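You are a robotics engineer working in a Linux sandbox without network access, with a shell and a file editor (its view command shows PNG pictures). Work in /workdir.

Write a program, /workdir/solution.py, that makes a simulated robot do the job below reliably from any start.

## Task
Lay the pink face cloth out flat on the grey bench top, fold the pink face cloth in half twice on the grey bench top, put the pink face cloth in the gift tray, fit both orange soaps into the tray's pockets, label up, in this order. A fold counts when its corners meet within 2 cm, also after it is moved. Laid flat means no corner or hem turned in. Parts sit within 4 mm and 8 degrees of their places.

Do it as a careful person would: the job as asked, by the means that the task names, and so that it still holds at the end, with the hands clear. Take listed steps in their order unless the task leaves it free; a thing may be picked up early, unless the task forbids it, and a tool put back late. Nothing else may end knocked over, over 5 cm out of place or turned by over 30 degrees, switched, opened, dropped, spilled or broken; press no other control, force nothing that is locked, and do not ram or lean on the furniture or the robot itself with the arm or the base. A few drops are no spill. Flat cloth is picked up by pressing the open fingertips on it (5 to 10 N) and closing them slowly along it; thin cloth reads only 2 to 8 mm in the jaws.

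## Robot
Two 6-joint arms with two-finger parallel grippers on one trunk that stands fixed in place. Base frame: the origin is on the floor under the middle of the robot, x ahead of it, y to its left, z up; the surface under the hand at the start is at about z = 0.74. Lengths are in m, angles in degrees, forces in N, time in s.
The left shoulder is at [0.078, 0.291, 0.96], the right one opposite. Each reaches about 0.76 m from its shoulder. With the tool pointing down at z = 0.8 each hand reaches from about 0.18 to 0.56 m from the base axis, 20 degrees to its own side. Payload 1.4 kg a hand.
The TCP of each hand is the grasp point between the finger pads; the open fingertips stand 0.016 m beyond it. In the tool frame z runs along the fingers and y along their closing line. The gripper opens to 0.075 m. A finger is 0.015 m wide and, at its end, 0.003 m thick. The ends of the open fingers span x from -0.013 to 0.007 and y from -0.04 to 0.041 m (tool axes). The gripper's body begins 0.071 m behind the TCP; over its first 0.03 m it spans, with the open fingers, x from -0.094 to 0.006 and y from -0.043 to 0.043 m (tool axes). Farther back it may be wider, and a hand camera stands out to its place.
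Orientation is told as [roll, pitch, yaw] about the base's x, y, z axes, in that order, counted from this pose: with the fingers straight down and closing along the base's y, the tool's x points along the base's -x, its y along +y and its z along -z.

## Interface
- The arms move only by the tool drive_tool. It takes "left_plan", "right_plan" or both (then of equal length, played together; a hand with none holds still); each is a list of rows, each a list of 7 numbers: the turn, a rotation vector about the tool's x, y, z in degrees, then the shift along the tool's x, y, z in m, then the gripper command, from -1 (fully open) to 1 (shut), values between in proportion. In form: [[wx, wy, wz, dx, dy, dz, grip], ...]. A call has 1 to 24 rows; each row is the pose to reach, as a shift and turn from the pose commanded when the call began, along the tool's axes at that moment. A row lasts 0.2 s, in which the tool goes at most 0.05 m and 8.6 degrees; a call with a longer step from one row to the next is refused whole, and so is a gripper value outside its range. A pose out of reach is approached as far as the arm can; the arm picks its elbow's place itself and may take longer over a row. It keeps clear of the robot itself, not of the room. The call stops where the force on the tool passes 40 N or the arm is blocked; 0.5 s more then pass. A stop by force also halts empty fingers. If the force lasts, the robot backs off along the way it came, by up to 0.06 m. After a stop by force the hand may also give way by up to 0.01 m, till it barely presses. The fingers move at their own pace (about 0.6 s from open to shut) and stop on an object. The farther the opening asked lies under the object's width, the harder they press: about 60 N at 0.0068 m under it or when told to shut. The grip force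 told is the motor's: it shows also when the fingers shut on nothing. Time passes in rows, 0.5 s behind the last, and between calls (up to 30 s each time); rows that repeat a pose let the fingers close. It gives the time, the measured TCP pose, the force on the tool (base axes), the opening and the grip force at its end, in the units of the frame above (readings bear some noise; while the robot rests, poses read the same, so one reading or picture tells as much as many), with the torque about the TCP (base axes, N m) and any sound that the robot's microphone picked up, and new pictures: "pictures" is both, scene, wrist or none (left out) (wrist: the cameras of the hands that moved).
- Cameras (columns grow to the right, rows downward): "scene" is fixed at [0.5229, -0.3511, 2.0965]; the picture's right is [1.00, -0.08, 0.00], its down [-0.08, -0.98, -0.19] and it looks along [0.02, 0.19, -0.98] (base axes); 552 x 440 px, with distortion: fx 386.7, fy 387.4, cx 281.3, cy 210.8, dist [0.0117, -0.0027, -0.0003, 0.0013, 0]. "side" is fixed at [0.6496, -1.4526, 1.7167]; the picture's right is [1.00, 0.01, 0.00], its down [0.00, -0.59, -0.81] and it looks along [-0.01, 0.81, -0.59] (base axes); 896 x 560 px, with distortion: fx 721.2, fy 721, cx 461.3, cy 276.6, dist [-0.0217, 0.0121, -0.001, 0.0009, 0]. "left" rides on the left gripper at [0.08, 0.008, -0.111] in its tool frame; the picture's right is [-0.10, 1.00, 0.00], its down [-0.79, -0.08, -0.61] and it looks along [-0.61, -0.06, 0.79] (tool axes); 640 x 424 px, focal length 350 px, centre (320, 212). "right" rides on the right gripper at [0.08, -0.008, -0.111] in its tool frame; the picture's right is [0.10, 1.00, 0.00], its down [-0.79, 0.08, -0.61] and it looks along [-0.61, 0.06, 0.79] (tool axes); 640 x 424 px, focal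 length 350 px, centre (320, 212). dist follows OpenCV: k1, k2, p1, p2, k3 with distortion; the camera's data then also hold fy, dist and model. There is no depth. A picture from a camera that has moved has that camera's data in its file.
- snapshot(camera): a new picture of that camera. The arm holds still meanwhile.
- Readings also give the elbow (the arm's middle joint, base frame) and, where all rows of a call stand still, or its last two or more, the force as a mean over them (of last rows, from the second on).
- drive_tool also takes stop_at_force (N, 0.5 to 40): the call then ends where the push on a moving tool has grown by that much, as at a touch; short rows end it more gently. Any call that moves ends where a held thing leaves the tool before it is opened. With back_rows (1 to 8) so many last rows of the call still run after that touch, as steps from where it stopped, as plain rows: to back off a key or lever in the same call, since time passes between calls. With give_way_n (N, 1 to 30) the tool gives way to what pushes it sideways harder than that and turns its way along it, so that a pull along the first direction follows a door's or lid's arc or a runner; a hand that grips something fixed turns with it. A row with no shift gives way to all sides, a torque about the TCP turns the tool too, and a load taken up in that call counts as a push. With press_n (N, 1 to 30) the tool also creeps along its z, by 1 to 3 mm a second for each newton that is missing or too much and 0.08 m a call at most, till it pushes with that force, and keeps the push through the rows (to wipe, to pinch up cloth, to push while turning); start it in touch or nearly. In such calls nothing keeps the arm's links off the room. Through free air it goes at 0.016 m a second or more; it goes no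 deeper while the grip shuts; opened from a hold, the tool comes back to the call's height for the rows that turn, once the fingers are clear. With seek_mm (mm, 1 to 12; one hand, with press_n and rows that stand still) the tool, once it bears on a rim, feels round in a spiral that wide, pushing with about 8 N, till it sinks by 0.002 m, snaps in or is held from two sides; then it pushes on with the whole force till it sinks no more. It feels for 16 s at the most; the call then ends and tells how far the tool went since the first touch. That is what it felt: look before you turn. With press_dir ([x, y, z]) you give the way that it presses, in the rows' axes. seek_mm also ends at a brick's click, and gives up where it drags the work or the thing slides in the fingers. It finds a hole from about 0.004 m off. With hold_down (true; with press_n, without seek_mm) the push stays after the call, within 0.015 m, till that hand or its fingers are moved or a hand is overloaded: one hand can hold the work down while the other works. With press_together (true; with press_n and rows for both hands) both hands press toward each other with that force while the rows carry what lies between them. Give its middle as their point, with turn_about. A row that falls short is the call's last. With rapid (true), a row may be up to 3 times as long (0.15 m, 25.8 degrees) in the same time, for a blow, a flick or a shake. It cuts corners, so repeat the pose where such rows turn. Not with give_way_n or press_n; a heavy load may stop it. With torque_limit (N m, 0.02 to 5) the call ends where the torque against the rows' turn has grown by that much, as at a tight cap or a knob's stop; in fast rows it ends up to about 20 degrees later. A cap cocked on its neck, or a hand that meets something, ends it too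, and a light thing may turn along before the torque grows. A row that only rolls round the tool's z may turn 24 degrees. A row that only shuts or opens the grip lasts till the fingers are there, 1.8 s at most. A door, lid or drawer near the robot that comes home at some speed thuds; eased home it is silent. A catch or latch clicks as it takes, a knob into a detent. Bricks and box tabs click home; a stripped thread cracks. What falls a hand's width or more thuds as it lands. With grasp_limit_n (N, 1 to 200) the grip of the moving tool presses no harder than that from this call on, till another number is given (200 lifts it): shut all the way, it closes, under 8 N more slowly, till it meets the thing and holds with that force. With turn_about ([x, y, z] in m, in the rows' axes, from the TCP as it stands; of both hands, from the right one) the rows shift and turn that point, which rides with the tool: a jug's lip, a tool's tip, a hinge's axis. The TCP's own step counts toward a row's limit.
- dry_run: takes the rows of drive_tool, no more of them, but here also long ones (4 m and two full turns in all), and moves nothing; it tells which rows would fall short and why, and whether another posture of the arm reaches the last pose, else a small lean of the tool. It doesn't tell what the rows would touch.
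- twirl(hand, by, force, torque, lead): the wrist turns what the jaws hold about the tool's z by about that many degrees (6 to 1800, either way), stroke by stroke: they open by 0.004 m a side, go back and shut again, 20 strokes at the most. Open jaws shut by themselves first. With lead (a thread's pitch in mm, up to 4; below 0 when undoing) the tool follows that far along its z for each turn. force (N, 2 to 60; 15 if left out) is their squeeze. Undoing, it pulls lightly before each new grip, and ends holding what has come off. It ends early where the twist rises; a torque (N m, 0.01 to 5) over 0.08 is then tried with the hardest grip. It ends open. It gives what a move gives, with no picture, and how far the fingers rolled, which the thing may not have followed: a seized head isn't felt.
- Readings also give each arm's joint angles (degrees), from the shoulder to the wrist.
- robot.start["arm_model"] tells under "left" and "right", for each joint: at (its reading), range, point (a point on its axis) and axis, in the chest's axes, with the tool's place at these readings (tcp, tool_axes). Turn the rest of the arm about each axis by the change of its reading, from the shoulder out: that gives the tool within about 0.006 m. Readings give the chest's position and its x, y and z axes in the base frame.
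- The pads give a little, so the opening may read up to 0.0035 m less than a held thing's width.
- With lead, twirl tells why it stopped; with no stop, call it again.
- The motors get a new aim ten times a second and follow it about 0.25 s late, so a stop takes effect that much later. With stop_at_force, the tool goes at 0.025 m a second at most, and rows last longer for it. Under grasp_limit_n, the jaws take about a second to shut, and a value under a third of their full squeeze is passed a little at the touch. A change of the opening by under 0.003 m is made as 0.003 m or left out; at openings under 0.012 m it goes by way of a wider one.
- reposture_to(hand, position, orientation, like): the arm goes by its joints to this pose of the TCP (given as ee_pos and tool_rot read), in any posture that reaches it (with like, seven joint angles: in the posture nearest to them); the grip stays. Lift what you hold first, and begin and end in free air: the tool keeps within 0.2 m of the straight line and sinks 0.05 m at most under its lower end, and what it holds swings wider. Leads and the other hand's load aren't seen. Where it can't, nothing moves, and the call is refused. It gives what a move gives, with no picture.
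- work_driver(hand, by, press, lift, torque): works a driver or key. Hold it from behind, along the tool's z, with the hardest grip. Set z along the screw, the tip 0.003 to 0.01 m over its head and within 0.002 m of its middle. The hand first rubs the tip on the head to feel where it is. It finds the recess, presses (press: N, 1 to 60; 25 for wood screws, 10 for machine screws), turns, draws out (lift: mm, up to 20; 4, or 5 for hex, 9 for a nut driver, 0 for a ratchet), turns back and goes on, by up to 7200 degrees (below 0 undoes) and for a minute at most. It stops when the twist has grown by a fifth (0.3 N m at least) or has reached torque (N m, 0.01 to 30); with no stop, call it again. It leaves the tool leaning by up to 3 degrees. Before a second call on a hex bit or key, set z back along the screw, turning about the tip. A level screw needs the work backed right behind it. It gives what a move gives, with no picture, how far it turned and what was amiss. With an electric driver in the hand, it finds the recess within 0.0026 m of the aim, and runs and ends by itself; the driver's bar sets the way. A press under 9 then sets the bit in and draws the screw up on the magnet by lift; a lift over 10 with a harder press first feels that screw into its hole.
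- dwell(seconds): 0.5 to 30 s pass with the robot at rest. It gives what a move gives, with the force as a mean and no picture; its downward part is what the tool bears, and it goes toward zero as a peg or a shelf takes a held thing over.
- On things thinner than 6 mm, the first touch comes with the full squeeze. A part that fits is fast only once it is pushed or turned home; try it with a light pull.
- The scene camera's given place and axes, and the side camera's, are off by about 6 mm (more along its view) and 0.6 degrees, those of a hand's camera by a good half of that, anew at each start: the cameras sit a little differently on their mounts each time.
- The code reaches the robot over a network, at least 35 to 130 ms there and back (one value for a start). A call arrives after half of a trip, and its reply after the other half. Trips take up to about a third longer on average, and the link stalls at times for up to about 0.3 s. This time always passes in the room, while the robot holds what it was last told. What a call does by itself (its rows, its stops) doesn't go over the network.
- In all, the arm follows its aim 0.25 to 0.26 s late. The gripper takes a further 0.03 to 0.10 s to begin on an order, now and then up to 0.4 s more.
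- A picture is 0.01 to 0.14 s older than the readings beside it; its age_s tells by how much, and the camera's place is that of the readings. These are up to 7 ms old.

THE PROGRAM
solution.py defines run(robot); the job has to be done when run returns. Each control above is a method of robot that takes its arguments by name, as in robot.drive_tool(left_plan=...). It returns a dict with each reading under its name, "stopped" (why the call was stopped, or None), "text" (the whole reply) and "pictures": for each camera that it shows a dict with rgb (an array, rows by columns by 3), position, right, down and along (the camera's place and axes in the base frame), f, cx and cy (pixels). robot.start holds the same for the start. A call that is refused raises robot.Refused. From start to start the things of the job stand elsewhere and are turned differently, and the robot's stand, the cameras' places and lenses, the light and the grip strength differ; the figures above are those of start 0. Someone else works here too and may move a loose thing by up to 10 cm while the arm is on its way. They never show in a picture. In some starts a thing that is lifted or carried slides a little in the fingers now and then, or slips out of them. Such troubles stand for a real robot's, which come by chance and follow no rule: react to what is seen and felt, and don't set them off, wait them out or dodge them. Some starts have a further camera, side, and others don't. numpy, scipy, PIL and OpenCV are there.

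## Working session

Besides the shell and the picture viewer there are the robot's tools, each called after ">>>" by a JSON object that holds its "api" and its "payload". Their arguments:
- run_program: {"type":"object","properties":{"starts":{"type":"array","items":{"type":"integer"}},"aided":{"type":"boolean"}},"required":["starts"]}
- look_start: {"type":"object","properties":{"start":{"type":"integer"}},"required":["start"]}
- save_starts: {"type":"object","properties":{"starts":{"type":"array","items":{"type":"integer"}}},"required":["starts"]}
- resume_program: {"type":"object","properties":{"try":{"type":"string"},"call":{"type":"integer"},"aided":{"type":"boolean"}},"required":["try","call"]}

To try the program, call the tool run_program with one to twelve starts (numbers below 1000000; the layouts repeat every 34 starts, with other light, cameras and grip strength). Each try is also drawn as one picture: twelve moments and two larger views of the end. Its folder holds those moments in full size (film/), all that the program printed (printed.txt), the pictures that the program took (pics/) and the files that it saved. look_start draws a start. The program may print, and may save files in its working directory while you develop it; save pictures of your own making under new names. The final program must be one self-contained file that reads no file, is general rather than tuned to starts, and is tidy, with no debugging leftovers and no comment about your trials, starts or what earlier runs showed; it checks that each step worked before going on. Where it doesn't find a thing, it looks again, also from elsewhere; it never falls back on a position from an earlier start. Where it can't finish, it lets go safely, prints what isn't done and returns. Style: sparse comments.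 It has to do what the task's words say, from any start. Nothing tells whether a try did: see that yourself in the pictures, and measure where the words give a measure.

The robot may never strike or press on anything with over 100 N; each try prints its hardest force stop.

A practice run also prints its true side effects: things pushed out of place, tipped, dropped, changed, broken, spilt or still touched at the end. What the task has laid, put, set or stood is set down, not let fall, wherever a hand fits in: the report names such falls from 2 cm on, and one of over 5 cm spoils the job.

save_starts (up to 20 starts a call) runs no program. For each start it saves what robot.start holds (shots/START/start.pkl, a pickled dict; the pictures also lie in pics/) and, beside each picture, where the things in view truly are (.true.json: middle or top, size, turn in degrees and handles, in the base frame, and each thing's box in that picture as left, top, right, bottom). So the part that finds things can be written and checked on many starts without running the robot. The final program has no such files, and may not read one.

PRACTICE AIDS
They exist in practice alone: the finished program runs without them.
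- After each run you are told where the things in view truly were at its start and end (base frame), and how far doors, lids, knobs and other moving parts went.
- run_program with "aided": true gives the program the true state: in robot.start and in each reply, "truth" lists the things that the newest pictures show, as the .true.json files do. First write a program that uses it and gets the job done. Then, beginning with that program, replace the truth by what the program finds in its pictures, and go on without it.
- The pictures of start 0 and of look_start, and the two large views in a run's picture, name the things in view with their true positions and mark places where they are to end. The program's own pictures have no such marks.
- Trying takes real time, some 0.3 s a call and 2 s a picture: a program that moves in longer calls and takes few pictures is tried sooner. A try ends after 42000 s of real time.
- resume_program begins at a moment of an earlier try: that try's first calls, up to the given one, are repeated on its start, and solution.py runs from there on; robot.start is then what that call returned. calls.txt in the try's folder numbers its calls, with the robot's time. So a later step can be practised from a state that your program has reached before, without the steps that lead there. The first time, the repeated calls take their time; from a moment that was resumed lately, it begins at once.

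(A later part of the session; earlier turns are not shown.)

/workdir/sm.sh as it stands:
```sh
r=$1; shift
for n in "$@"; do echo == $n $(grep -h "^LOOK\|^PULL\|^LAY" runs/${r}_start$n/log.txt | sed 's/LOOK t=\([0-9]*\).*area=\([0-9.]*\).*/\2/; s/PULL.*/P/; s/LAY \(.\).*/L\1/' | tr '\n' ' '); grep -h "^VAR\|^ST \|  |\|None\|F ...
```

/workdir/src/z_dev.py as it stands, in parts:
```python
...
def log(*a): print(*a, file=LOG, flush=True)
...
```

>>> {"api": "run_program", "payload": {"starts": [2,3,12,19,22,26,5,9,10,8,4,33], "aided": true}}

```text
start 2: the program ran to its end; ended at 285 s after 203 calls; force stops 0; side effects: none; picture: runs/026_start2/film.png
truly, at the start (base frame, m): pink face cloth middle [0.692, 0.328, 0.758], its own corners [[0.685, 0.354, 0.743], [0.561, 0.329, 0.745], [0.607, 0.318, 0.764], [0.762, 0.249, 0.743]], 36% lying open; grey bench top top [0.595, -0.13, 0.74], turned -90.0 degrees; gift tray top [0.57, -0.204, 0.745], turned 169.0 degrees; wooden gift tray middle [0.54, -0.198, 0.756], turned 169.0 degrees; lemongrass guest soap middle [0.282, -0.236, 0.754], turned -97.0 degrees; lemongrass guest soap middle [0.273, -0.313, 0.754], turned -97.0 degrees; white soap tray middle [0.277, -0.274, 0.744], turned -97.0 degrees
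truly, at the end (base frame, m): pink face cloth middle [0.416, 0.032, 0.755], its own corners [[0.49, 0.096, 0.755], [0.47, 0.01, 0.785], [0.464, -0.027, 0.769], [0.499, -0.009, 0.745]], 30% lying open; grey bench top top [0.595, -0.13, 0.74], turned -90.0 degrees; gift tray top [0.57, -0.204, 0.745], turned 169.0 degrees; wooden gift tray middle [0.54, -0.198, 0.756], turned 169.0 degrees; lemongrass guest soap middle [0.282, -0.236, 0.754], turned -97.0 degrees; lemongrass guest soap middle [0.273, -0.313, 0.754], turned -97.0 degrees; white soap tray middle [0.277, -0.274, 0.744], turned -97.0 degrees

start 3: the program ran to its end; ended at 306 s after 232 calls; force stops 0; side effects: none; picture: runs/026_start3/film.png
truly, at the start (base frame, m): pink face cloth middle [0.609, 0.209, 0.757], its own corners [[0.583, 0.229, 0.743], [0.484, 0.196, 0.745], [0.522, 0.184, 0.76], [0.68, 0.132, 0.744]], 36% lying open; grey bench top top [0.545, -0.18, 0.74], turned -90.0 degrees; gift tray top [0.497, -0.19, 0.745], turned -136.0 degrees; wooden gift tray middle [0.475, -0.211, 0.756], turned -136.0 degrees; lemongrass guest soap middle [0.235, -0.256, 0.754], turned -84.0 degrees; lemongrass guest soap middle [0.244, -0.333, 0.754], turned -84.0 degrees; white soap tray middle [0.24, -0.295, 0.744], turned -84.0 degrees
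truly, at the end (base frame, m): pink face cloth middle [0.486, 0.033, 0.757], its own corners [[0.547, 0.114, 0.743], [0.568, 0.009, 0.743], [0.543, -0.053, 0.743], [0.539, -0.035, 0.773]], 31% lying open; grey bench top top [0.545, -0.18, 0.74], turned -90.0 degrees; gift tray top [0.497, -0.192, 0.745], turned -136.0 degrees; wooden gift tray middle [0.475, -0.214, 0.756], turned -136.0 degrees; lemongrass guest soap middle [0.235, -0.256, 0.754], turned -84.0 degrees; lemongrass guest soap middle [0.244, -0.333, 0.754], turned -84.0 degrees; white soap tray middle [0.24, -0.295, 0.744], turned -84.0 degrees

start 12: the program ran to its end; ended at 336 s after 247 calls; force stops 0; side effects: none; picture: runs/026_start12/film.png
truly, at the start (base frame, m): pink face cloth middle [0.586, 0.335, 0.757], its own corners [[0.568, 0.353, 0.743], [0.461, 0.325, 0.745], [0.501, 0.309, 0.765], [0.659, 0.258, 0.744]], 37% lying open; grey bench top top [0.545, -0.08, 0.74], turned -90.0 degrees; gift tray top [0.424, -0.212, 0.745], turned -77.0 degrees; wooden gift tray middle [0.431, -0.242, 0.756], turned -77.0 degrees; lemongrass guest soap middle [0.242, -0.153, 0.754], turned -98.0 degrees; lemongrass guest soap middle [0.231, -0.231, 0.754], turned -98.0 degrees; white soap tray middle [0.236, -0.192, 0.744], turned -98.0 degrees
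truly, at the end (base frame, m): pink face cloth middle [0.443, 0.037, 0.754], its own corners [[0.459, -0.017, 0.768], [0.46, -0.04, 0.754], [0.477, -0.043, 0.743], [0.499, -0.036, 0.747]], 28% lying open; grey bench top top [0.545, -0.08, 0.74], turned -90.0 degrees; gift tray top [0.424, -0.212, 0.745], turned -77.0 degrees; wooden gift tray middle [0.431, -0.242, 0.756], turned -77.0 degrees; lemongrass guest soap middle [0.242, -0.153, 0.754], turned -98.0 degrees; lemongrass guest soap middle [0.231, -0.231, 0.754], turned -98.0 degrees; white soap tray middle [0.236, -0.192, 0.744], turned -98.0 degrees

start 19: the program ran to its end; ended at 286 s after 225 calls; force stops 0; side effects: none; picture: runs/026_start19/film.png
truly, at the start (base frame, m): pink face cloth middle [0.591, 0.442, 0.758], its own corners [[0.572, 0.466, 0.743], [0.465, 0.441, 0.745], [0.5, 0.43, 0.762], [0.657, 0.361, 0.743]], 37% lying open; grey bench top top [0.595, -0.03, 0.74], turned -90.0 degrees; gift tray top [0.479, -0.28, 0.745], turned 72.0 degrees; wooden gift tray middle [0.488, -0.251, 0.756], turned 72.0 degrees; lemongrass guest soap middle [0.292, -0.131, 0.754], turned -100.0 degrees; lemongrass guest soap middle [0.278, -0.208, 0.754], turned -100.0 degrees; white soap tray middle [0.285, -0.17, 0.744], turned -100.0 degrees
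truly, at the end (base frame, m): pink face cloth middle [0.425, 0.051, 0.759], its own corners [[0.473, 0.038, 0.743], [0.475, -0.009, 0.743], [0.473, -0.021, 0.766], [0.467, -0.007, 0.778]], 24% lying open; grey bench top top [0.595, -0.03, 0.74], turned -90.0 degrees; gift tray top [0.479, -0.28, 0.745], turned 72.0 degrees; wooden gift tray middle [0.488, -0.251, 0.756], turned 72.0 degrees; lemongrass guest soap middle [0.292, -0.131, 0.754], turned -100.0 degrees; lemongrass guest soap middle [0.278, -0.208, 0.754], turned -100.0 degrees; white soap tray middle [0.285, -0.17, 0.744], turned -100.0 degrees

start 22: the program ran to its end; ended at 246 s after 168 calls; force stops 0; side effects: none; picture: runs/026_start22/film.png
truly, at the start (base frame, m): pink face cloth middle [0.577, 0.281, 0.757], its own corners [[0.554, 0.291, 0.743], [0.449, 0.281, 0.745], [0.486, 0.268, 0.76], [0.64, 0.197, 0.743]], 36% lying open; grey bench top top [0.545, -0.13, 0.74], turned -90.0 degrees; gift tray top [0.484, -0.338, 0.745], turned 144.0 degrees; wooden gift tray middle [0.459, -0.32, 0.756], turned 144.0 degrees; lemongrass guest soap middle [0.24, -0.231, 0.754], turned -90.0 degrees; lemongrass guest soap middle [0.24, -0.309, 0.754], turned -90.0 degrees; white soap tray middle [0.24, -0.27, 0.744], turned -90.0 degrees
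truly, at the end (base frame, m): pink face cloth middle [0.424, 0.052, 0.758], its own corners [[0.461, -0.02, 0.746], [0.476, -0.012, 0.743], [0.5, 0.02, 0.751], [0.5, 0.025, 0.743]], 25% lying open; grey bench top top [0.545, -0.13, 0.74], turned -90.0 degrees; gift tray top [0.484, -0.338, 0.745], turned 144.0 degrees; wooden gift tray middle [0.459, -0.32, 0.756], turned 144.0 degrees; lemongrass guest soap middle [0.24, -0.231, 0.754], turned -90.0 degrees; lemongrass guest soap middle [0.24, -0.309, 0.754], turned -90.0 degrees; white soap tray middle [0.24, -0.27, 0.744], turned -90.0 degrees

start 26: the program ran to its end; ended at 251 s after 179 calls; force stops 0; side effects: none; picture: runs/026_start26/film.png
truly, at the start (base frame, m): pink face cloth middle [0.571, 0.231, 0.758], its own corners [[0.551, 0.254, 0.743], [0.446, 0.227, 0.745], [0.48, 0.222, 0.762], [0.642, 0.149, 0.743]], 35% lying open; grey bench top top [0.545, -0.18, 0.74], turned -90.0 degrees; gift tray top [0.415, -0.39, 0.745], turned 76.0 degrees; wooden gift tray middle [0.422, -0.36, 0.756], turned 76.0 degrees; lemongrass guest soap middle [0.237, -0.279, 0.754], turned -95.0 degrees; lemongrass guest soap middle [0.231, -0.356, 0.754], turned -95.0 degrees; white soap tray middle [0.234, -0.317, 0.744], turned -95.0 degrees
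truly, at the end (base frame, m): pink face cloth middle [0.386, 0.082, 0.758], its own corners [[0.468, 0.08, 0.75], [0.368, 0.103, 0.79], [0.47, 0.088, 0.743], [0.45, 0.042, 0.743]], 24% lying open; grey bench top top [0.545, -0.18, 0.74], turned -90.0 degrees; gift tray top [0.415, -0.39, 0.745], turned 76.0 degrees; wooden gift tray middle [0.422, -0.36, 0.756], turned 76.0 degrees; lemongrass guest soap middle [0.237, -0.279, 0.754], turned -95.0 degrees; lemongrass guest soap middle [0.231, -0.356, 0.754], turned -95.0 degrees; white soap tray middle [0.234, -0.317, 0.744], turned -95.0 degrees

start 5: the program ran to its end; ended at 289 s after 221 calls; force stops 0; side effects: none; picture: runs/026_start5/film.png
truly, at the start (base frame, m): pink face cloth middle [0.594, 0.407, 0.757], its own corners [[0.586, 0.433, 0.743], [0.467, 0.4, 0.745], [0.505, 0.36, 0.759], [0.668, 0.336, 0.743]], 39% lying open; grey bench top top [0.595, -0.03, 0.74], turned -90.0 degrees; gift tray top [0.557, -0.186, 0.745], turned -109.0 degrees; wooden gift tray middle [0.547, -0.215, 0.756], turned -109.0 degrees; lemongrass guest soap middle [0.295, -0.103, 0.754], turned -91.0 degrees; lemongrass guest soap middle [0.294, -0.181, 0.754], turned -91.0 degrees; white soap tray middle [0.295, -0.142, 0.744], turned -91.0 degrees
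truly, at the end (base frame, m): pink face cloth middle [0.424, 0.005, 0.757], its own corners [[0.455, -0.056, 0.777], [0.441, -0.074, 0.778], [0.458, -0.035, 0.749], [0.508, -0.014, 0.743]], 25% lying open; grey bench top top [0.595, -0.03, 0.74], turned -90.0 degrees; gift tray top [0.557, -0.186, 0.745], turned -109.0 degrees; wooden gift tray middle [0.547, -0.215, 0.756], turned -109.0 degrees; lemongrass guest soap middle [0.295, -0.103, 0.754], turned -91.0 degrees; lemongrass guest soap middle [0.294, -0.181, 0.754], turned -91.0 degrees; white soap tray middle [0.295, -0.142, 0.744], turned -91.0 degrees

start 9: the program ran to its end; ended at 344 s after 254 calls; force stops 0; side effects: none; picture: runs/026_start9/film.png
truly, at the start (base frame, m): pink face cloth middle [0.583, 0.406, 0.758], its own corners [[0.58, 0.433, 0.743], [0.454, 0.407, 0.745], [0.494, 0.385, 0.762], [0.651, 0.328, 0.743]], 37% lying open; grey bench top top [0.595, -0.03, 0.74], turned -90.0 degrees; gift tray top [0.553, -0.059, 0.745], turned -146.0 degrees; wooden gift tray middle [0.527, -0.076, 0.756], turned -146.0 degrees; lemongrass guest soap middle [0.293, -0.106, 0.754], turned -103.0 degrees; lemongrass guest soap middle [0.276, -0.182, 0.754], turned -103.0 degrees; white soap tray middle [0.285, -0.144, 0.744], turned -103.0 degrees
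truly, at the end (base frame, m): pink face cloth middle [0.454, 0.14, 0.753], its own corners [[0.504, 0.266, 0.749], [0.471, 0.069, 0.758], [0.554, 0.08, 0.743], [0.545, 0.12, 0.743]], 36% lying open; grey bench top top [0.595, -0.03, 0.74], turned -90.0 degrees; gift tray top [0.553, -0.059, 0.745], turned -146.0 degrees; wooden gift tray middle [0.527, -0.076, 0.756], turned -146.0 degrees; lemongrass guest soap middle [0.293, -0.106, 0.754], turned -103.0 degrees; lemongrass guest soap middle [0.276, -0.182, 0.754], turned -103.0 degrees; white soap tray middle [0.285, -0.144, 0.744], turned -103.0 degrees

start 10: the program ran to its end; ended at 283 s after 217 calls; force stops 0; side effects: none; picture: runs/026_start10/film.png
truly, at the start (base frame, m): pink face cloth middle [0.613, 0.449, 0.758], its own corners [[0.604, 0.473, 0.743], [0.485, 0.457, 0.745], [0.521, 0.416, 0.761], [0.678, 0.367, 0.743]], 39% lying open; grey bench top top [0.595, -0.03, 0.74], turned -90.0 degrees; gift tray top [0.557, -0.184, 0.745], turned -140.0 degrees; wooden gift tray middle [0.534, -0.204, 0.756], turned -140.0 degrees; lemongrass guest soap middle [0.284, -0.128, 0.754], turned -98.0 degrees; lemongrass guest soap middle [0.274, -0.206, 0.754], turned -98.0 degrees; white soap tray middle [0.279, -0.167, 0.744], turned -98.0 degrees
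truly, at the end (base frame, m): pink face cloth middle [0.443, 0.038, 0.758], its own corners [[0.478, -0.019, 0.777], [0.481, -0.038, 0.759], [0.496, 0.005, 0.743], [0.505, 0.066, 0.743]], 24% lying open; grey bench top top [0.595, -0.03, 0.74], turned -90.0 degrees; gift tray top [0.557, -0.184, 0.745], turned -140.0 degrees; wooden gift tray middle [0.534, -0.204, 0.756], turned -140.0 degrees; lemongrass guest soap middle [0.284, -0.128, 0.754], turned -98.0 degrees; lemongrass guest soap middle [0.274, -0.206, 0.754], turned -98.0 degrees; white soap tray middle [0.279, -0.167, 0.744], turned -98.0 degrees

start 8: the program ran to its end; ended at 296 s after 224 calls; force stops 0; side effects: none; picture: runs/026_start8/film.png
truly, at the start (base frame, m): pink face cloth middle [0.598, 0.228, 0.756], its own corners [[0.598, 0.267, 0.743], [0.469, 0.212, 0.75], [0.531, 0.127, 0.745], [0.693, 0.175, 0.744]], 43% lying open; grey bench top top [0.545, -0.18, 0.74], turned -90.0 degrees; gift tray top [0.481, -0.342, 0.745], turned 159.0 degrees; wooden gift tray middle [0.452, -0.33, 0.756], turned 159.0 degrees; lemongrass guest soap middle [0.235, -0.284, 0.754], turned -98.0 degrees; lemongrass guest soap middle [0.224, -0.362, 0.754], turned -98.0 degrees; white soap tray middle [0.23, -0.323, 0.744], turned -98.0 degrees
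truly, at the end (base frame, m): pink face cloth middle [0.448, 0.048, 0.756], its own corners [[0.498, -0.011, 0.763], [0.494, -0.028, 0.759], [0.486, -0.029, 0.746], [0.497, -0.018, 0.745]], 27% lying open; grey bench top top [0.545, -0.18, 0.74], turned -90.0 degrees; gift tray top [0.481, -0.342, 0.745], turned 159.0 degrees; wooden gift tray middle [0.452, -0.33, 0.756], turned 159.0 degrees; lemongrass guest soap middle [0.235, -0.284, 0.754], turned -98.0 degrees; lemongrass guest soap middle [0.224, -0.362, 0.754], turned -98.0 degrees; white soap tray middle [0.23, -0.323, 0.744], turned -98.0 degrees

start 4: the program ran to its end; ended at 267 s after 199 calls; force stops 0; side effects: none; picture: runs/026_start4/film.png
truly, at the start (base frame, m): pink face cloth middle [0.625, 0.208, 0.755], its own corners [[0.624, 0.242, 0.742], [0.502, 0.247, 0.746], [0.527, 0.112, 0.743], [0.686, 0.118, 0.743]], 48% lying open; grey bench top top [0.545, -0.18, 0.74], turned -90.0 degrees; gift tray top [0.438, -0.208, 0.745], turned -79.0 degrees; wooden gift tray middle [0.444, -0.238, 0.756], turned -79.0 degrees; lemongrass guest soap middle [0.237, -0.267, 0.754], turned -87.0 degrees; lemongrass guest soap middle [0.241, -0.345, 0.754], turned -87.0 degrees; white soap tray middle [0.239, -0.306, 0.744], turned -87.0 degrees
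truly, at the end (base frame, m): pink face cloth middle [0.436, 0.121, 0.761], its own corners [[0.484, 0.054, 0.761], [0.467, 0.096, 0.758], [0.485, 0.07, 0.745], [0.436, 0.137, 0.743]], 21% lying open; grey bench top top [0.545, -0.18, 0.74], turned -90.0 degrees; gift tray top [0.438, -0.208, 0.745], turned -79.0 degrees; wooden gift tray middle [0.444, -0.238, 0.756], turned -79.0 degrees; lemongrass guest soap middle [0.237, -0.267, 0.754], turned -87.0 degrees; lemongrass guest soap middle [0.241, -0.345, 0.754], turned -87.0 degrees; white soap tray middle [0.239, -0.306, 0.744], turned -87.0 degrees

start 33: the program ran to its end; ended at 292 s after 212 calls; force stops 0; side effects: none; picture: runs/026_start33/film.png
truly, at the start (base frame, m): pink face cloth middle [0.558, 0.271, 0.756], its own corners [[0.548, 0.295, 0.743], [0.43, 0.263, 0.745], [0.481, 0.191, 0.752], [0.643, 0.202, 0.743]], 40% lying open; grey bench top top [0.545, -0.13, 0.74], turned -90.0 degrees; gift tray top [0.461, -0.246, 0.745], turned -119.0 degrees; wooden gift tray middle [0.445, -0.273, 0.756], turned -119.0 degrees; lemongrass guest soap middle [0.232, -0.236, 0.754], turned -103.0 degrees; lemongrass guest soap middle [0.214, -0.312, 0.754], turned -103.0 degrees; white soap tray middle [0.223, -0.274, 0.744], turned -103.0 degrees
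truly, at the end (base frame, m): pink face cloth middle [0.446, 0.039, 0.755], its own corners [[0.496, -0.011, 0.769], [0.497, -0.023, 0.761], [0.497, -0.049, 0.745], [0.439, -0.003, 0.743]], 28% lying open; grey bench top top [0.545, -0.13, 0.74], turned -90.0 degrees; gift tray top [0.461, -0.246, 0.745], turned -119.0 degrees; wooden gift tray middle [0.445, -0.273, 0.756], turned -119.0 degrees; lemongrass guest soap middle [0.232, -0.236, 0.754], turned -103.0 degrees; lemongrass guest soap middle [0.214, -0.312, 0.754], turned -103.0 degrees; white soap tray middle [0.223, -0.274, 0.744], turned -103.0 degrees
```

```bash
cd /workdir; W=100 sh sm.sh 026 2 3 12 19 22 26 5 9 10 8 4 33 | grep -v "^ST h\|^ST down" | sed 's/ A \[.*top/ top/; s/, /,/g'
```

```text
== 2 0.37 P 0.74 Lc 0.97 0.51 0.26 0.26 0.27 0.29
VAR {low2: 0,s2: 0.03,kinds: [open,tubes,corner]}
NOTE again
NOTE again
ST fold1 B-A[-2,-9] C-D[10,-11] z [3,16,16,4] top 23 t=126
ST fold2 B[-1,-10] C[1,0] D[-2,16] max=26 z [3,11,18,23] top 40 t=167
ST after open B[-5,-9] C[-6,-9] D[-3,6] max=15 z [4,7,27,32] top 45 t=208
NOTE again
ST after tubes B[-3,-11] C[12,3] D[13,18] max=33 z [4,4,10,17] top 49 t=246
NOTE again
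ST after corner B[-39,-14] C[-22,22] D[21,105] max=126 z [5,29,45,15] top 48 t=28
== 3 0.37 P 0.49 P 0.85 Le 1.00 0.52 0.28 0.30 0.25 0.31
VAR {low2: 0.013,s2: 0.03,kinds: [open,tubes,corner]}
NOTE again
NOTE again
ST fold1 B-A[-11,-7] C-D[6,-9] z [4,15,18,3] top 19 t=148
  sight left None [ -3. -20.] 0.91
ST fold2 B[-10,-4] C[-7,19] D[-13,29] max=33 z [4,11,20,29] top 50 t=192
NOTE again
ST after open B[-2,-21] C[-13,-14] D[51,78] max=102 z [3,4,31,4] top 52 t=235
ST after tubes B[11,-27] C[1,-8] D[-10,83] max=110 z [3,3,13,3] top 50 t=270
ST after corner B[-38,-56] C[-38,-38] D[3,107] max=167 z [3,3,33,3] top 44 t=306
== 12 0.38 P 0.38 P 0.38 P 0.55 P 0.71 Le 1.01 0.52 0.28 0.28 0.27 0.28
VAR {low2: 0,s2: 0.05,kinds: [open,tubes,corner]}
  sight left None [0. 0.] 0.28
  sight left None [0. 0.] 0.34
  | [stopped in row 5 (left hand): the held thing left the tool; the commanded pose is now the measu
ST fold1 B-A[0,-8] C-D[12,-10] z [3,15,16,3] top 23 t=155
ST fold2 B[-1,-7] C[-11,-6] D[-20,7] max=24 z [3,10,22,24] top 40 t=200
NOTE again
ST after open B[6,-5] C[-9,-7] D[-17,5] max=26 z [3,9,20,24] top 32 t=246
NOTE again
NOTE again
ST after tubes B[38,-24] C[19,-26] D[6,-19] max=46 z [3,8,23,28] top 41 t=291
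NOTE again
NOTE again
ST after corner B[-18,-16] C[-35,-20] D[-44,0] max=44 z [7,3,14,28] top 44 t=336
== 19 0.37 P 0.56 P 0.82 Le 1.02 0.53 0.28 0.27 0.25 0.24
VAR {low2: 0.013,s2: 0.05,kinds: [tubes,corner,spine]}
NOTE again
NOTE again
ST fold1 B-A[-12,-3] C-D[10,-13] z [3,11,9,5] top 19 t=137
ST fold2 B[-10,-6] C[-16,-5] D[-25,2] max=25 z [3,9,16,24] top 41 t=180
ST after tubes B[37,-17] C[29,-16] D[17,-8] max=42 z [3,15,26,31] top 40 t=219
ST after corner B[36,-23] C[32,-24] D[22,-15] max=45 z [14,23,32,42] top 42 t=255
ST after spine B[10,-46] C[10,-58] D[2,-45] max=59 z [3,3,26,38] top 43 t=286
== 22 0.36 P 0.77 Lc 0.98 0.51 0.28 0.28 0.30 0.24
VAR {low2: 0,s2: 0.075,kinds: [tubes,corner,spine]}
ST fold1 B-A[-1,-10] C-D[16,-10] z [3,13,15,3] top 23 t=121
ST fold2 B[-2,-10] C[-28,-23] D[-41,-16] max=44 z [3,13,19,25] top 37 t=162
  | no reach
ST after tubes B[-1,-10] C[-26,-25] D[-40,-19] max=44 z [3,13,19,25] top 37 t=176
ST after corner B[-22,-33] C[-50,-48] D[-67,-39] max=77 z [3,8,17,24] top 30 t=21
ST after spine B[0,-5] C[-22,-40] D[-36,-50] max=60 z [3,11,3,6] top 54 t=246
== 26 0.36 P 0.42 P 0.70 Le 1.01 0.54 0.32 0.32 0.32 0.24
VAR {low2: 0.013,s2: 0.075,kinds: [tubes,corner,spine]}
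NOTE again
NOTE again
  sight right None [ 5. -3.] 0.73
  sight right None [ 5. -3.] 0.74
  sight right None [ 5. -3.] 0.73
  sight right None [ 5. -3.] 
ST fold1 B-A[-38,-25] C-D[14,-35] z [3,8,8,3] top 25 t=153
  sight left None [-33.  -9.] 0.89
  sight left None [-33.  -9.] 0.81
ST fold2 B[-33,-32] C[-11,38] D[-106,98] max=153 z [3,8,12,32] top 43 t=197
  sight right None [ 5. -3.] 0.92
ST after tubes B[-39,-24] C[-2,40] D[-82,119] max=153 z [3,8,12,32] top 43 t=214
  | no reach
ST after corner B[-39,-24] C[-2,40] D[-82,119] max=153 z [3,8,12,32] top 43 t=21
NOTE again
ST after spine B[-43,-32] C[-6,-6] D[-75,60] max=103 z [3,3,10,50] top 50 t=250
== 5 0.41 P 0.81 P 0.86 Le 1.03 0.52 0.27 0.30 0.25 0.26
VAR {low2: 0,s2: 0.03,kinds: [corner,spine,open]}
NOTE again
ST fold1 B-A[-7,-5] C-D[4,-5] z [3,11,17,3] top 23 t=141
ST fold2 B[-7,-2] C[-11,6] D[-13,18] max=22 z [3,11,23,24] top 53 t=183
ST after corner B[-22,-21] C[-50,-24] D[-54,0] max=56 z [8,9,20,22] top 38 t=221
ST after spine B[-4,-26] C[-13,-71] D[-14,-45] max=72 z [3,3,19,24] top 43 t=252
NOTE again
ST after open B[-42,-40] C[-48,-82] D[-39,-60] max=90 z [3,9,38,37] top 45 t=289
== 9 0.39 P 0.43 P 0.78 P 0.82 Lc 0.98 0.52 0.27 0.28 0.28 0.36
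VAR {low2: 0.013,s2: 0.03,kinds: [corner,spine,open]}
  | [stopped in row 3 (left hand): the held thing left the tool; the commanded pose is now the measu
  | [stopped in row 4 (right hand): the held thing left the tool; the commanded pose is now the meas
NOTE again
NOTE again
ST fold1 B-A[12,-10] C-D[17,-13] z [3,3,15,3] top 30 t=190
NOTE again
ST fold2 B[14,-9] C[12,8] D[-10,18] max=35 z [3,3,19,21] top 58 t=234
ST after corner B[2,-16] C[20,-8] D[101,97] max=126 z [31,14,50,3] top 66 t=276
ST after spine B[3,-21] C[-36,-23] D[57,114] max=149 z [4,3,17,6] top 52 t=306
ST after open B-A[-17,-40] C-D[-146,-167] z [3,3,18,9] top 42 t=344
== 10 0.39 P 0.82 P 0.84 Le 1.03 0.53 0.28 0.28 0.24 0.25
VAR {low2: 0,s2: 0.05,kinds: [corner,spine,open]}
ST fold1 B-A[1,-7] C-D[15,-12] z [3,16,15,3] top 24 t=126
NOTE again
NOTE again
ST fold2 B[0,-8] C[8,-7] D[-5,6] max=18 z [3,8,14,27] top 43 t=179
ST after corner B[29,-35] C[21,-28] D[7,-6] max=48 z [14,22,33,37] top 42 t=217
ST after spine B[6,-52] C[-2,-86] D[-9,-68] max=86 z [3,3,16,25] top 52 t=250
ST after open B[4,-61] C[-1,-106] D[-8,-89] max=107 z [3,3,19,37] top 45 t=283
== 8 0.44 P 0.78 Le 1.04 0.53 0.27 0.26 0.26 0.27
VAR {low2: 0.013,s2: 0.05,kinds: [spine,open,tubes]}
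NOTE again
NOTE again
ST fold1 B-A[-6,-5] C-D[12,-12] z [3,15,6,3] top 25 t=124
ST fold2 B[-5,-6] C[-7,-8] D[-23,7] max=24 z [3,10,19,22] top 44 t=169
NOTE again
  | DRY left hand would fall short: row 8,9 (row 8: the arm would meet the other arm; short by 0.00
ST after spine B[-6,-6] C[-6,-7] D[-13,14] max=22 z [3,10,20,23] top 43 t=210
NOTE again
ST after open B[-4,-3] C[-10,-7] D[-11,14] max=21 z [7,17,30,35] top 41 t=250
NOTE again
ST after tubes B[-10,-13] C[-2,-10] D[0,7] max=22 z [5,6,19,23] top 54 t=295
== 4 0.49 P 0.75 Le 1.01 0.51 0.27 0.21 0.21 0.22
VAR {low2: 0,s2: 0.075,kinds: [spine,open,tubes]}
ST fold1 B-A[-9,-10] C-D[7,-16] z [3,12,21,3] top 22 t=109
  sight left None [-9. 16.] 
ST fold2 B[-10,-9] C[-18,0] D[-34,13] max=36 z [3,12,19,33] top 54 t=145
ST after spine B[17,-17] C[13,-43] D[8,-43] max=46 z [2,3,3,13] top 50 t=188
NOTE again
ST after open B[10,-54] C[-34,-27] D[-5,-58] max=58 z [3,5,17,19] top 47 t=230
ST after tubes B[56,-56] C[36,-34] D[57,-72] max=96 z [3,5,18,21] top 45 t=267
== 33 0.40 P 0.72 Lc 0.98 0.51 0.26 0.27 0.29 0.28
VAR {low2: 0.013,s2: 0.075,kinds: [spine,open,tubes]}
  | ["left hand out of reach,approached as far as the arm can: row 1 (row 1: the arm cant take that
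ST fold1 B-A[-10,-13] C-D[5,-17] z [3,17,19,7] top 25 t=131
ST fold2 B[-9,-13] C[-6,-3] D[-19,0] max=19 z [3,9,18,25] top 41 t=172
NOTE again
  | DRY left hand would fall short: row 8,9 (row 8: the arm would meet the other arm; short by 0.00
ST after spine B[-9,-12] C[-2,4] D[-6,13] max=25 z [3,10,16,24] top 40 t=213
NOTE again
ST after open B[-17,-15] C[-14,17] D[-11,32] max=48 z [3,3,17,20] top 42 t=253
ST after tubes B[60,-40] C[59,-14] D[57,-2] max=74 z [3,5,21,29] top 40 t=292
```

```bash
cd /workdir; for n in 2 12 19 22 26 5 9 10 4 33; do echo "== $n"; grep -h "^GAPS" runs/014_start$n/log.txt | grep -v "fold1\|views" | sed 's/, /,/g' | cut -c6-100; done | head -50; for n in 2 3 12 8 33; do echo == $n;  awk '/^RELAY open/{f=1} /^ST after open/{print; f=0} f' runs/026_start$n/log.txt | grep "^ST\|LEVEL\|pinch" | sed 's/, /,/g; s/ A \[.*top/ top/; s/  */ /g' | cut -c1-120; done
```

```text
== 2
fold2 1-0:[-14,5] 2-3:[11,4] 0-3:[7,28] 1-2:[-18,28] z [7,20,13,29] max 33
stow 1-0:[-18,1] 2-3:[7,18] 0-3:[14,22] 1-2:[-10,6] z [12,37,19,34] max 26
== 12
fold2 1-0:[-9,6] 2-3:[17,20] 0-3:[33,13] 1-2:[7,-1] z [4,9,17,33] max 35
stow 1-0:[-96,36] 2-3:[-106,66] 0-3:[-6,29] 1-2:[5,-1] z [43,3,12,46] max 125
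end 1-0:[-96,36] 2-3:[-106,66] 0-3:[-6,29] 1-2:[5,-1] z [43,3,12,46] max 125
== 19
fold2 1-0:[-16,-21] 2-3:[2,-25] 0-3:[-1,-10] 1-2:[-18,-6] z [3,38,21,6] max 35
stow 1-0:[-20,-16] 2-3:[20,-20] 0-3:[25,-16] 1-2:[-15,-12] z [13,47,35,38] max 32
end 1-0:[-19,-16] 2-3:[21,-18] 0-3:[26,-14] 1-2:[-14,-12] z [13,47,33,38] max 31
== 22
fold2 1-0:[-8,-27] 2-3:[4,-18] 0-3:[5,-4] 1-2:[-6,-14] z [3,32,21,13] max 31
stow 1-0:[-2,15] 2-3:[8,3] 0-3:[9,-22] 1-2:[-1,-9] z [8,39,13,9] max 25
== 26
fold2 1-0:[12,-11] 2-3:[-16,4] 0-3:[-22,38] 1-2:[6,23] z [13,3,22,7] max 44
stow 1-0:[7,15] 2-3:[1,-16] 0-3:[-29,-33] 1-2:[-23,-2] z [13,3,22,7] max 44
stow 1-0:[7,15] 2-3:[1,-16] 0-3:[-29,-33] 1-2:[-23,-2] z [13,3,22,7] max 44
== 5
fold2 1-0:[-17,9] 2-3:[9,6] 0-3:[8,2] 1-2:[-18,5] z [3,7,12,30] max 19
stow 1-0:[-24,17] 2-3:[14,-4] 0-3:[19,-21] 1-2:[-19,0] z [8,8,13,25] max 29
end 1-0:[-25,17] 2-3:[14,-4] 0-3:[19,-21] 1-2:[-20,0] z [8,8,13,25] max 30
== 9
fold2 1-0:[-7,9] 2-3:[7,1] 0-3:[-3,10] 1-2:[-17,19] z [3,8,16,29] max 25
stow 1-0:[-15,10] 2-3:[-8,11] 0-3:[-28,8] 1-2:[-35,7] z [39,54,67,75] max 47
end 1-0:[-14,11] 2-3:[-8,11] 0-3:[-29,7] 1-2:[-35,7] z [39,54,67,75] max 47
== 10
fold2 1-0:[4,9] 2-3:[15,23] 0-3:[17,22] 1-2:[6,8] z [3,10,18,37] max 37
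stow 1-0:[-32,39] 2-3:[-37,77] 0-3:[0,41] 1-2:[6,3] z [12,25,38,42] max 86
end 1-0:[-32,39] 2-3:[-37,77] 0-3:[1,41] 1-2:[5,3] z [12,25,38,42] max 86
== 4
fold2 1-0:[-14,9] 2-3:[12,7] 0-3:[10,5] 1-2:[-17,7] z [4,14,19,31] max 18
stow 1-0:[-15,16] 2-3:[4,4] 0-3:[-16,7] 1-2:[-35,19] z [8,13,8,19] max 40
end 1-0:[-15,16] 2-3:[4,4] 0-3:[-16,7] 1-2:[-35,19] z [8,13,8,19] max 40
== 33
fold2 1-0:[4,5] 2-3:[-22,9] 0-3:[7,-21] 1-2:[33,-25] z [18,6,12,6] max 40
stow 1-0:[1,6] 2-3:[-23,-5] 0-3:[17,-14] 1-2:[40,-3] z [18,6,12,6] max 40
stow 1-0:[1,6] 2-3:[-23,-5] 0-3:[17,-14] 1-2:[40,-3] z [18,6,12,6] max 40
== 2
 LEVEL r layers=4 bench=1.4 step=9.2 trim=0.2
 pinch t=193 r p=[0.415 0.025 0.754] e=[ 0.3 -6. 2. ] rot=[46. 1. -2.] F=[-2. -5. 13.] w=0.009 ff=47.0
ST held B[1,5] C[3,-5] D[3,5] max=10 z [4,10,28,24] top 43 t=193
ST hang B[3,7] C[5,0] D[4,9] max=10 z [145,147,167,161] top 171 t=196
ST down B[3,7] C[5,0] D[4,9] max=10 z [27,29,49,44] top 58 t=200
ST after open B[-5,-9] C[-6,-9] D[-3,6] max=15 z [4,7,27,32] top 45 t=208
== 3
 LEVEL r layers=4 bench=7.6 step=6.9 trim=-1.9
 pinch t=220 r p=[0.466 0.015 0.766] e=[ 0.5 0.3 13.6] rot=[ 46. 1. -16.] F=[-5. -5. 17.] w=0.0076 ff=24.7
ST held B[1,7] C[-2,15] D[-10,22] max=23 z [3,10,23,24] top 42 t=221
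ST hang B[13,17] C[11,31] D[46,70] max=86 z [111,130,141,9] top 141 t=224
ST down B[1,-4] C[-3,5] D[28,70] max=80 z [18,24,38,3] top 43 t=228
ST after open B[-2,-21] C[-13,-14] D[51,78] max=102 z [3,4,31,4] top 52 t=235
== 12
 LEVEL r layers=4 bench=4.5 step=8.4 trim=-0.5
 pinch t=230 r p=[0.441 0.031 0.763] e=[ 1.3 -5.4 10.7] rot=[ 46. 2. -11.] F=[-7. -8. 18.] w=0.01 ff=50.1
ST held B[7,7] C[-4,-6] D[-11,3] max=18 z [3,13,32,29] top 39 t=231
ST hang B[10,8] C[-1,-1] D[-8,7] max=18 z [127,145,165,161] top 165 t=234
ST down B[11,8] C[0,-2] D[-7,6] max=18 z [7,25,45,41] top 60 t=238
ST after open B[6,-5] C[-9,-7] D[-17,5] max=26 z [3,9,20,24] top 32 t=246
== 8
 LEVEL r layers=4 bench=0.2 step=10.3 trim=1.2
 pinch t=234 r p=[ 0.487 -0.005 0.751] e=[ -5.4 -11.3 -1.5] rot=[47. -1. 5.] F=[-7. -4. 13.] w=0.0089 ff=57.7
ST held B[4,1] C[0,-16] D[-2,-2] max=18 z [3,15,37,28] top 42 t=236
ST hang B[2,2] C[-3,-13] D[-5,1] max=15 z [139,154,179,166] top 179 t=238
ST down B[1,2] C[-3,-12] D[-5,1] max=14 z [17,31,57,43] top 57 t=242
ST after open B[-4,-3] C[-10,-7] D[-11,14] max=21 z [7,17,30,35] top 41 t=250
== 33
 LEVEL r layers=4 bench=2.9 step=9.1 trim=0.1
 pinch t=238 r p=[0.456 0.04 0.761] e=[ 3. -5.4 8.1] rot=[47. -0. -2.] F=[-7. -6. 15.] w=0.0086 ff=47.6
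ST held B[1,8] C[2,1] D[0,3] max=8 z [3,12,26,28] top 41 t=239
ST hang B[4,12] C[4,8] D[2,10] max=13 z [135,146,160,162] top 162 t=242
ST down B[3,10] C[3,6] D[1,7] max=10 z [16,27,41,44] top 54 t=245
ST after open B[-17,-15] C[-14,17] D[-11,32] max=48 z [3,3,17,20] top 42 t=253
```

```bash
cd /workdir; cat > an.py <<'E'
import re,sys,numpy as np
def nums(s): return [np.array(eval(x)) for x in re.findall(r'\[[-\d, ]+\]',s)]
r=sys.argv[1]
for n in sys.argv[2:]:
    L=open(f'runs/{r}_start{n}/log.txt').read().split('\n')
    try: i1=[i for i,l in enumerate(L) if l=='FOLD1'][-1]; i2=[i for i,l in enumerate(L) if l=='FOLD2'][-1]
    except IndexError: continue
    f1=[l for l in L[i1:i2] if l.startswith('TR')]; f2=[l for l in L[i2:] if l.startswith('TR')]
    st1=nums([l for l in L if l.startswith('ST fold1')][-1]); st2=nums([l for l in L if l.startswith('ST fold2')][-1])
    get=lambda f,t:(nums([l for l in f if l.startswith('TR '+t)][-1]) if any(l.startswith('TR '+t) for l in f) else None)
    bite=[l for l in L[i1:i2] if l.startswith('BITE')][-1][5:].replace('gauged ','').replace('true ','/')
    p=get(f1,'placed'); o=get(f1,'open')
    s=f'{n:>2} F1 {bite:20s}'
    if p: s+=f" Ltip-D {p[0][:2]-p[3]-p[2][:2]} Rtip-A {p[4][:2]-p[7]-p[6][:2]} C-D {p[1][:2]-p[2][:2]}>{st1[1]} B-A {p[5][:2]-p[6][:2]}>{st1[0]}"
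    print(re.sub(r'\[ +','[',re.sub(' +',' ',s)))
    k=get(f2,'pinch'); p=get(f2,'placed'); o=get(f2,'open')
    if p: print(re.sub(r'\[ +','[',re.sub(' +',' ',f"   F2 tip-D0 {k[0][:2]-k[3]-st1[4]} pinch tip-C {k[0][:2]-k[3]-k[1][:2]} placed tip-A {p[0][:2]-p[3]-p[6][:2]} tip-C {p[0][:2]-p[3]-p[1][:2]} C-A {p[1][:2]-p[6][:2]}>{st2[1]} D-A {p[2][:2]-p[6][:2]}>{st2[2]} Amoved {p[6][:2]-st1[3]} dsh {p[3]-k[3]}")))
E
python3 an.py 026 2 3 12 19 22 5 9 10 8 4 33
```

```text
 2 F1 l 33 /20 r 29 /16 Ltip-D [-7 -16] Rtip-A [-12 33] C-D [-32 -11]>[10 -11] B-A [-42 -4]>[-2 -9]
 F2 tip-D0 [5 -24] pinch tip-C [-10 2] placed tip-A [-7 26] tip-C [-8 8] C-A [1 18]>[1 0] D-A [-16 24]>[-2 16] Amoved [2 1] dsh [-9 -4]
 3 F1 l 19 /35 r 26 /18 Ltip-D [-51 -6] Rtip-A [-62 46] C-D [-13 -13]>[6 -9] B-A [-27 0]>[-11 -7]
 F2 tip-D0 [-12 -21] pinch tip-C [-25 -6] placed tip-A [-12 63] tip-C [-8 20] C-A [-4 43]>[-7 19] D-A [-6 54]>[-13 29] Amoved [-15 -34] dsh [-20 -19]
12 F1 l 32 /40 r 30 /19 Ltip-D [-26 -50] Rtip-A [-37 -6] C-D [-29 -9]>[12 -10] B-A [-36 -4]>[0 -8]
 F2 tip-D0 [-43 -44] pinch tip-C [-51 -31] placed tip-A [-51 57] tip-C [-45 18] C-A [-6 39]>[-11 -6] D-A [-21 54]>[-20 7] Amoved [-6 -49] dsh [-8 -35]
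19 F1 l 30 /27 r 33 /28 Ltip-D [-28 -30] Rtip-A [-57 14] C-D [-25 -15]>[10 -13] B-A [-38 3]>[-12 -3]
 F2 tip-D0 [-38 -33] pinch tip-C [-48 -13] placed tip-A [-49 45] tip-C [-37 6] C-A [-12 39]>[-16 -5] D-A [-37 69]>[-25 2] Amoved [3 -15] dsh [-17 -10]
22 F1 l 26 /15 r 29 /22 Ltip-D [-26 -34] Rtip-A [-32 21] C-D [-28 -15]>[16 -10] B-A [-39 -9]>[-1 -10]
 F2 tip-D0 [-57 -32] pinch tip-C [-61 -22] placed tip-A [-49 26] tip-C [-25 3] C-A [-24 23]>[-28 -23] D-A [-44 42]>[-41 -16] Amoved [-9 2] dsh [-47 -9]
 5 F1 l 27 /27 r 30 /29 Ltip-D [-4 -39] Rtip-A [-35 -1] C-D [-27 -11]>[4 -5] B-A [-33 -9]>[-7 -5]
 F2 tip-D0 [-18 -27] pinch tip-C [-21 -4] placed tip-A [10 79] tip-C [10 28] C-A [0 51]>[-11 6] D-A [-8 58]>[-13 18] Amoved [-32 -47] dsh [-30 -14]
 9 F1 l 31 /18 r 30 /39 Ltip-D [-33 -32] Rtip-A [-39 20] C-D [-30 -12]>[17 -13] B-A [-35 -2]>[12 -10]
 F2 tip-D0 [-3 -28] pinch tip-C [-15 -12] placed tip-A [-10 15] tip-C [-28 -5] C-A [18 20]>[12 8] D-A [-3 32]>[-10 18] Amoved [4 8] dsh [2 -4]
10 F1 l 26 /20 r 26 /23 Ltip-D [-6 -35] Rtip-A [-38 7] C-D [-23 -17]>[15 -12] B-A [-35 -8]>[1 -7]
 F2 tip-D0 [-28 -25] pinch tip-C [-38 -15] placed tip-A [-50 57] tip-C [-56 33] C-A [6 24]>[8 -7] D-A [-9 53]>[-5 6] Amoved [4 -30] dsh [14 -16]
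 8 F1 l 41 /31 r 35 /21 Ltip-D [-46 -22] Rtip-A [-97 18] C-D [-46 -16]>[12 -12] B-A [-55 -11]>[-6 -5]
 F2 tip-D0 [-63 -18] pinch tip-C [-69 -6] placed tip-A [-65 46] tip-C [-67 22] C-A [2 24]>[-7 -8] D-A [-17 61]>[-23 7] Amoved [-9 -9] dsh [-6 5]
 4 F1 l 25 /19 r 25 /23 Ltip-D [-19 -46] Rtip-A [-37 -1] C-D [-25 -15]>[7 -16] B-A [-31 -8]>[-9 -10]
 F2 tip-D0 [-67 -30] pinch tip-C [-58 -7] placed tip-A [-74 12] tip-C [-46 10] C-A [-28 2]>[-18 0] D-A [-32 37]>[-34 13] Amoved [0 11] dsh [-12 12]
33 F1 l 27 /27 r 31 /16 Ltip-D [-32 -54] Rtip-A [-56 1] C-D [-30 -16]>[5 -17] B-A [-48 -5]>[-10 -13]
 F2 tip-D0 [-70 -47] pinch tip-C [-69 -34] placed tip-A [-78 10] tip-C [-75 3] C-A [-3 7]>[-6 -3] D-A [-18 60]>[-19 0] Amoved [0 7] dsh [0 11]
```

```bash
cd /workdir; ls; ls runs | tail -30; wc -l src/*.py; cat mk.sh
```

```text
__pycache__
an.py
cr.py
cs.py
e1.py
e2.py
e3.py
e4.py
e5.py
e6.py
ex.py
f1.py
f2.py
f3.py
fake.py
geo.py
h2.py
keys.py
kin.py
lib0.py
lib1.py
log.txt
mk.sh
mont.py
ov.py
pics
pk.py
pv.py
runs
seg.sh
shots
shots.json
sm.sh
solution.py
src
start0
sv.py
t1.py
t10.py
t11.py
t2.py
t3.py
t4.py
t5.py
t6.py
t7.py
t8.py
t9.py
t_scene.py
t_tips.py
tl.py
tr.sh
v
016_start2
016_start22
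016_start26
016_start3
016_start33
016_start4
016_start5
016_start8
016_start9
017_start4
018_start4
019_start4
020_start4
021_start4
022_start4
023_start4
024_start4
025_start4
026_start10
026_start12
026_start19
026_start2
026_start22
026_start26
026_start3
026_start33
026_start4
026_start5
026_start8
026_start9
  199 src/a_base.py
  242 src/b_vision.py
  256 src/c_rig.py
  197 src/d_things.py
  506 src/e_cloth.py
  200 src/f_soap.py
   21 src/x10.py
    6 src/x11.py
   38 src/x12.py
   30 src/x13.py
   24 src/x14.py
   41 src/x15.py
   30 src/x16.py
    7 src/x17.py
   14 src/x18.py
   21 src/x9.py
   79 src/z_dev.py
 1911 total
#!/bin/sh
cd /workdir; cat src/a_base.py src/b_vision.py src/c_rig.py $(ls src/d_*.py 2>/dev/null) src/e_cloth.py $(ls src/f_*.py 2>/dev/null) src/z_dev.py keys.py "$@" > solution.py
```

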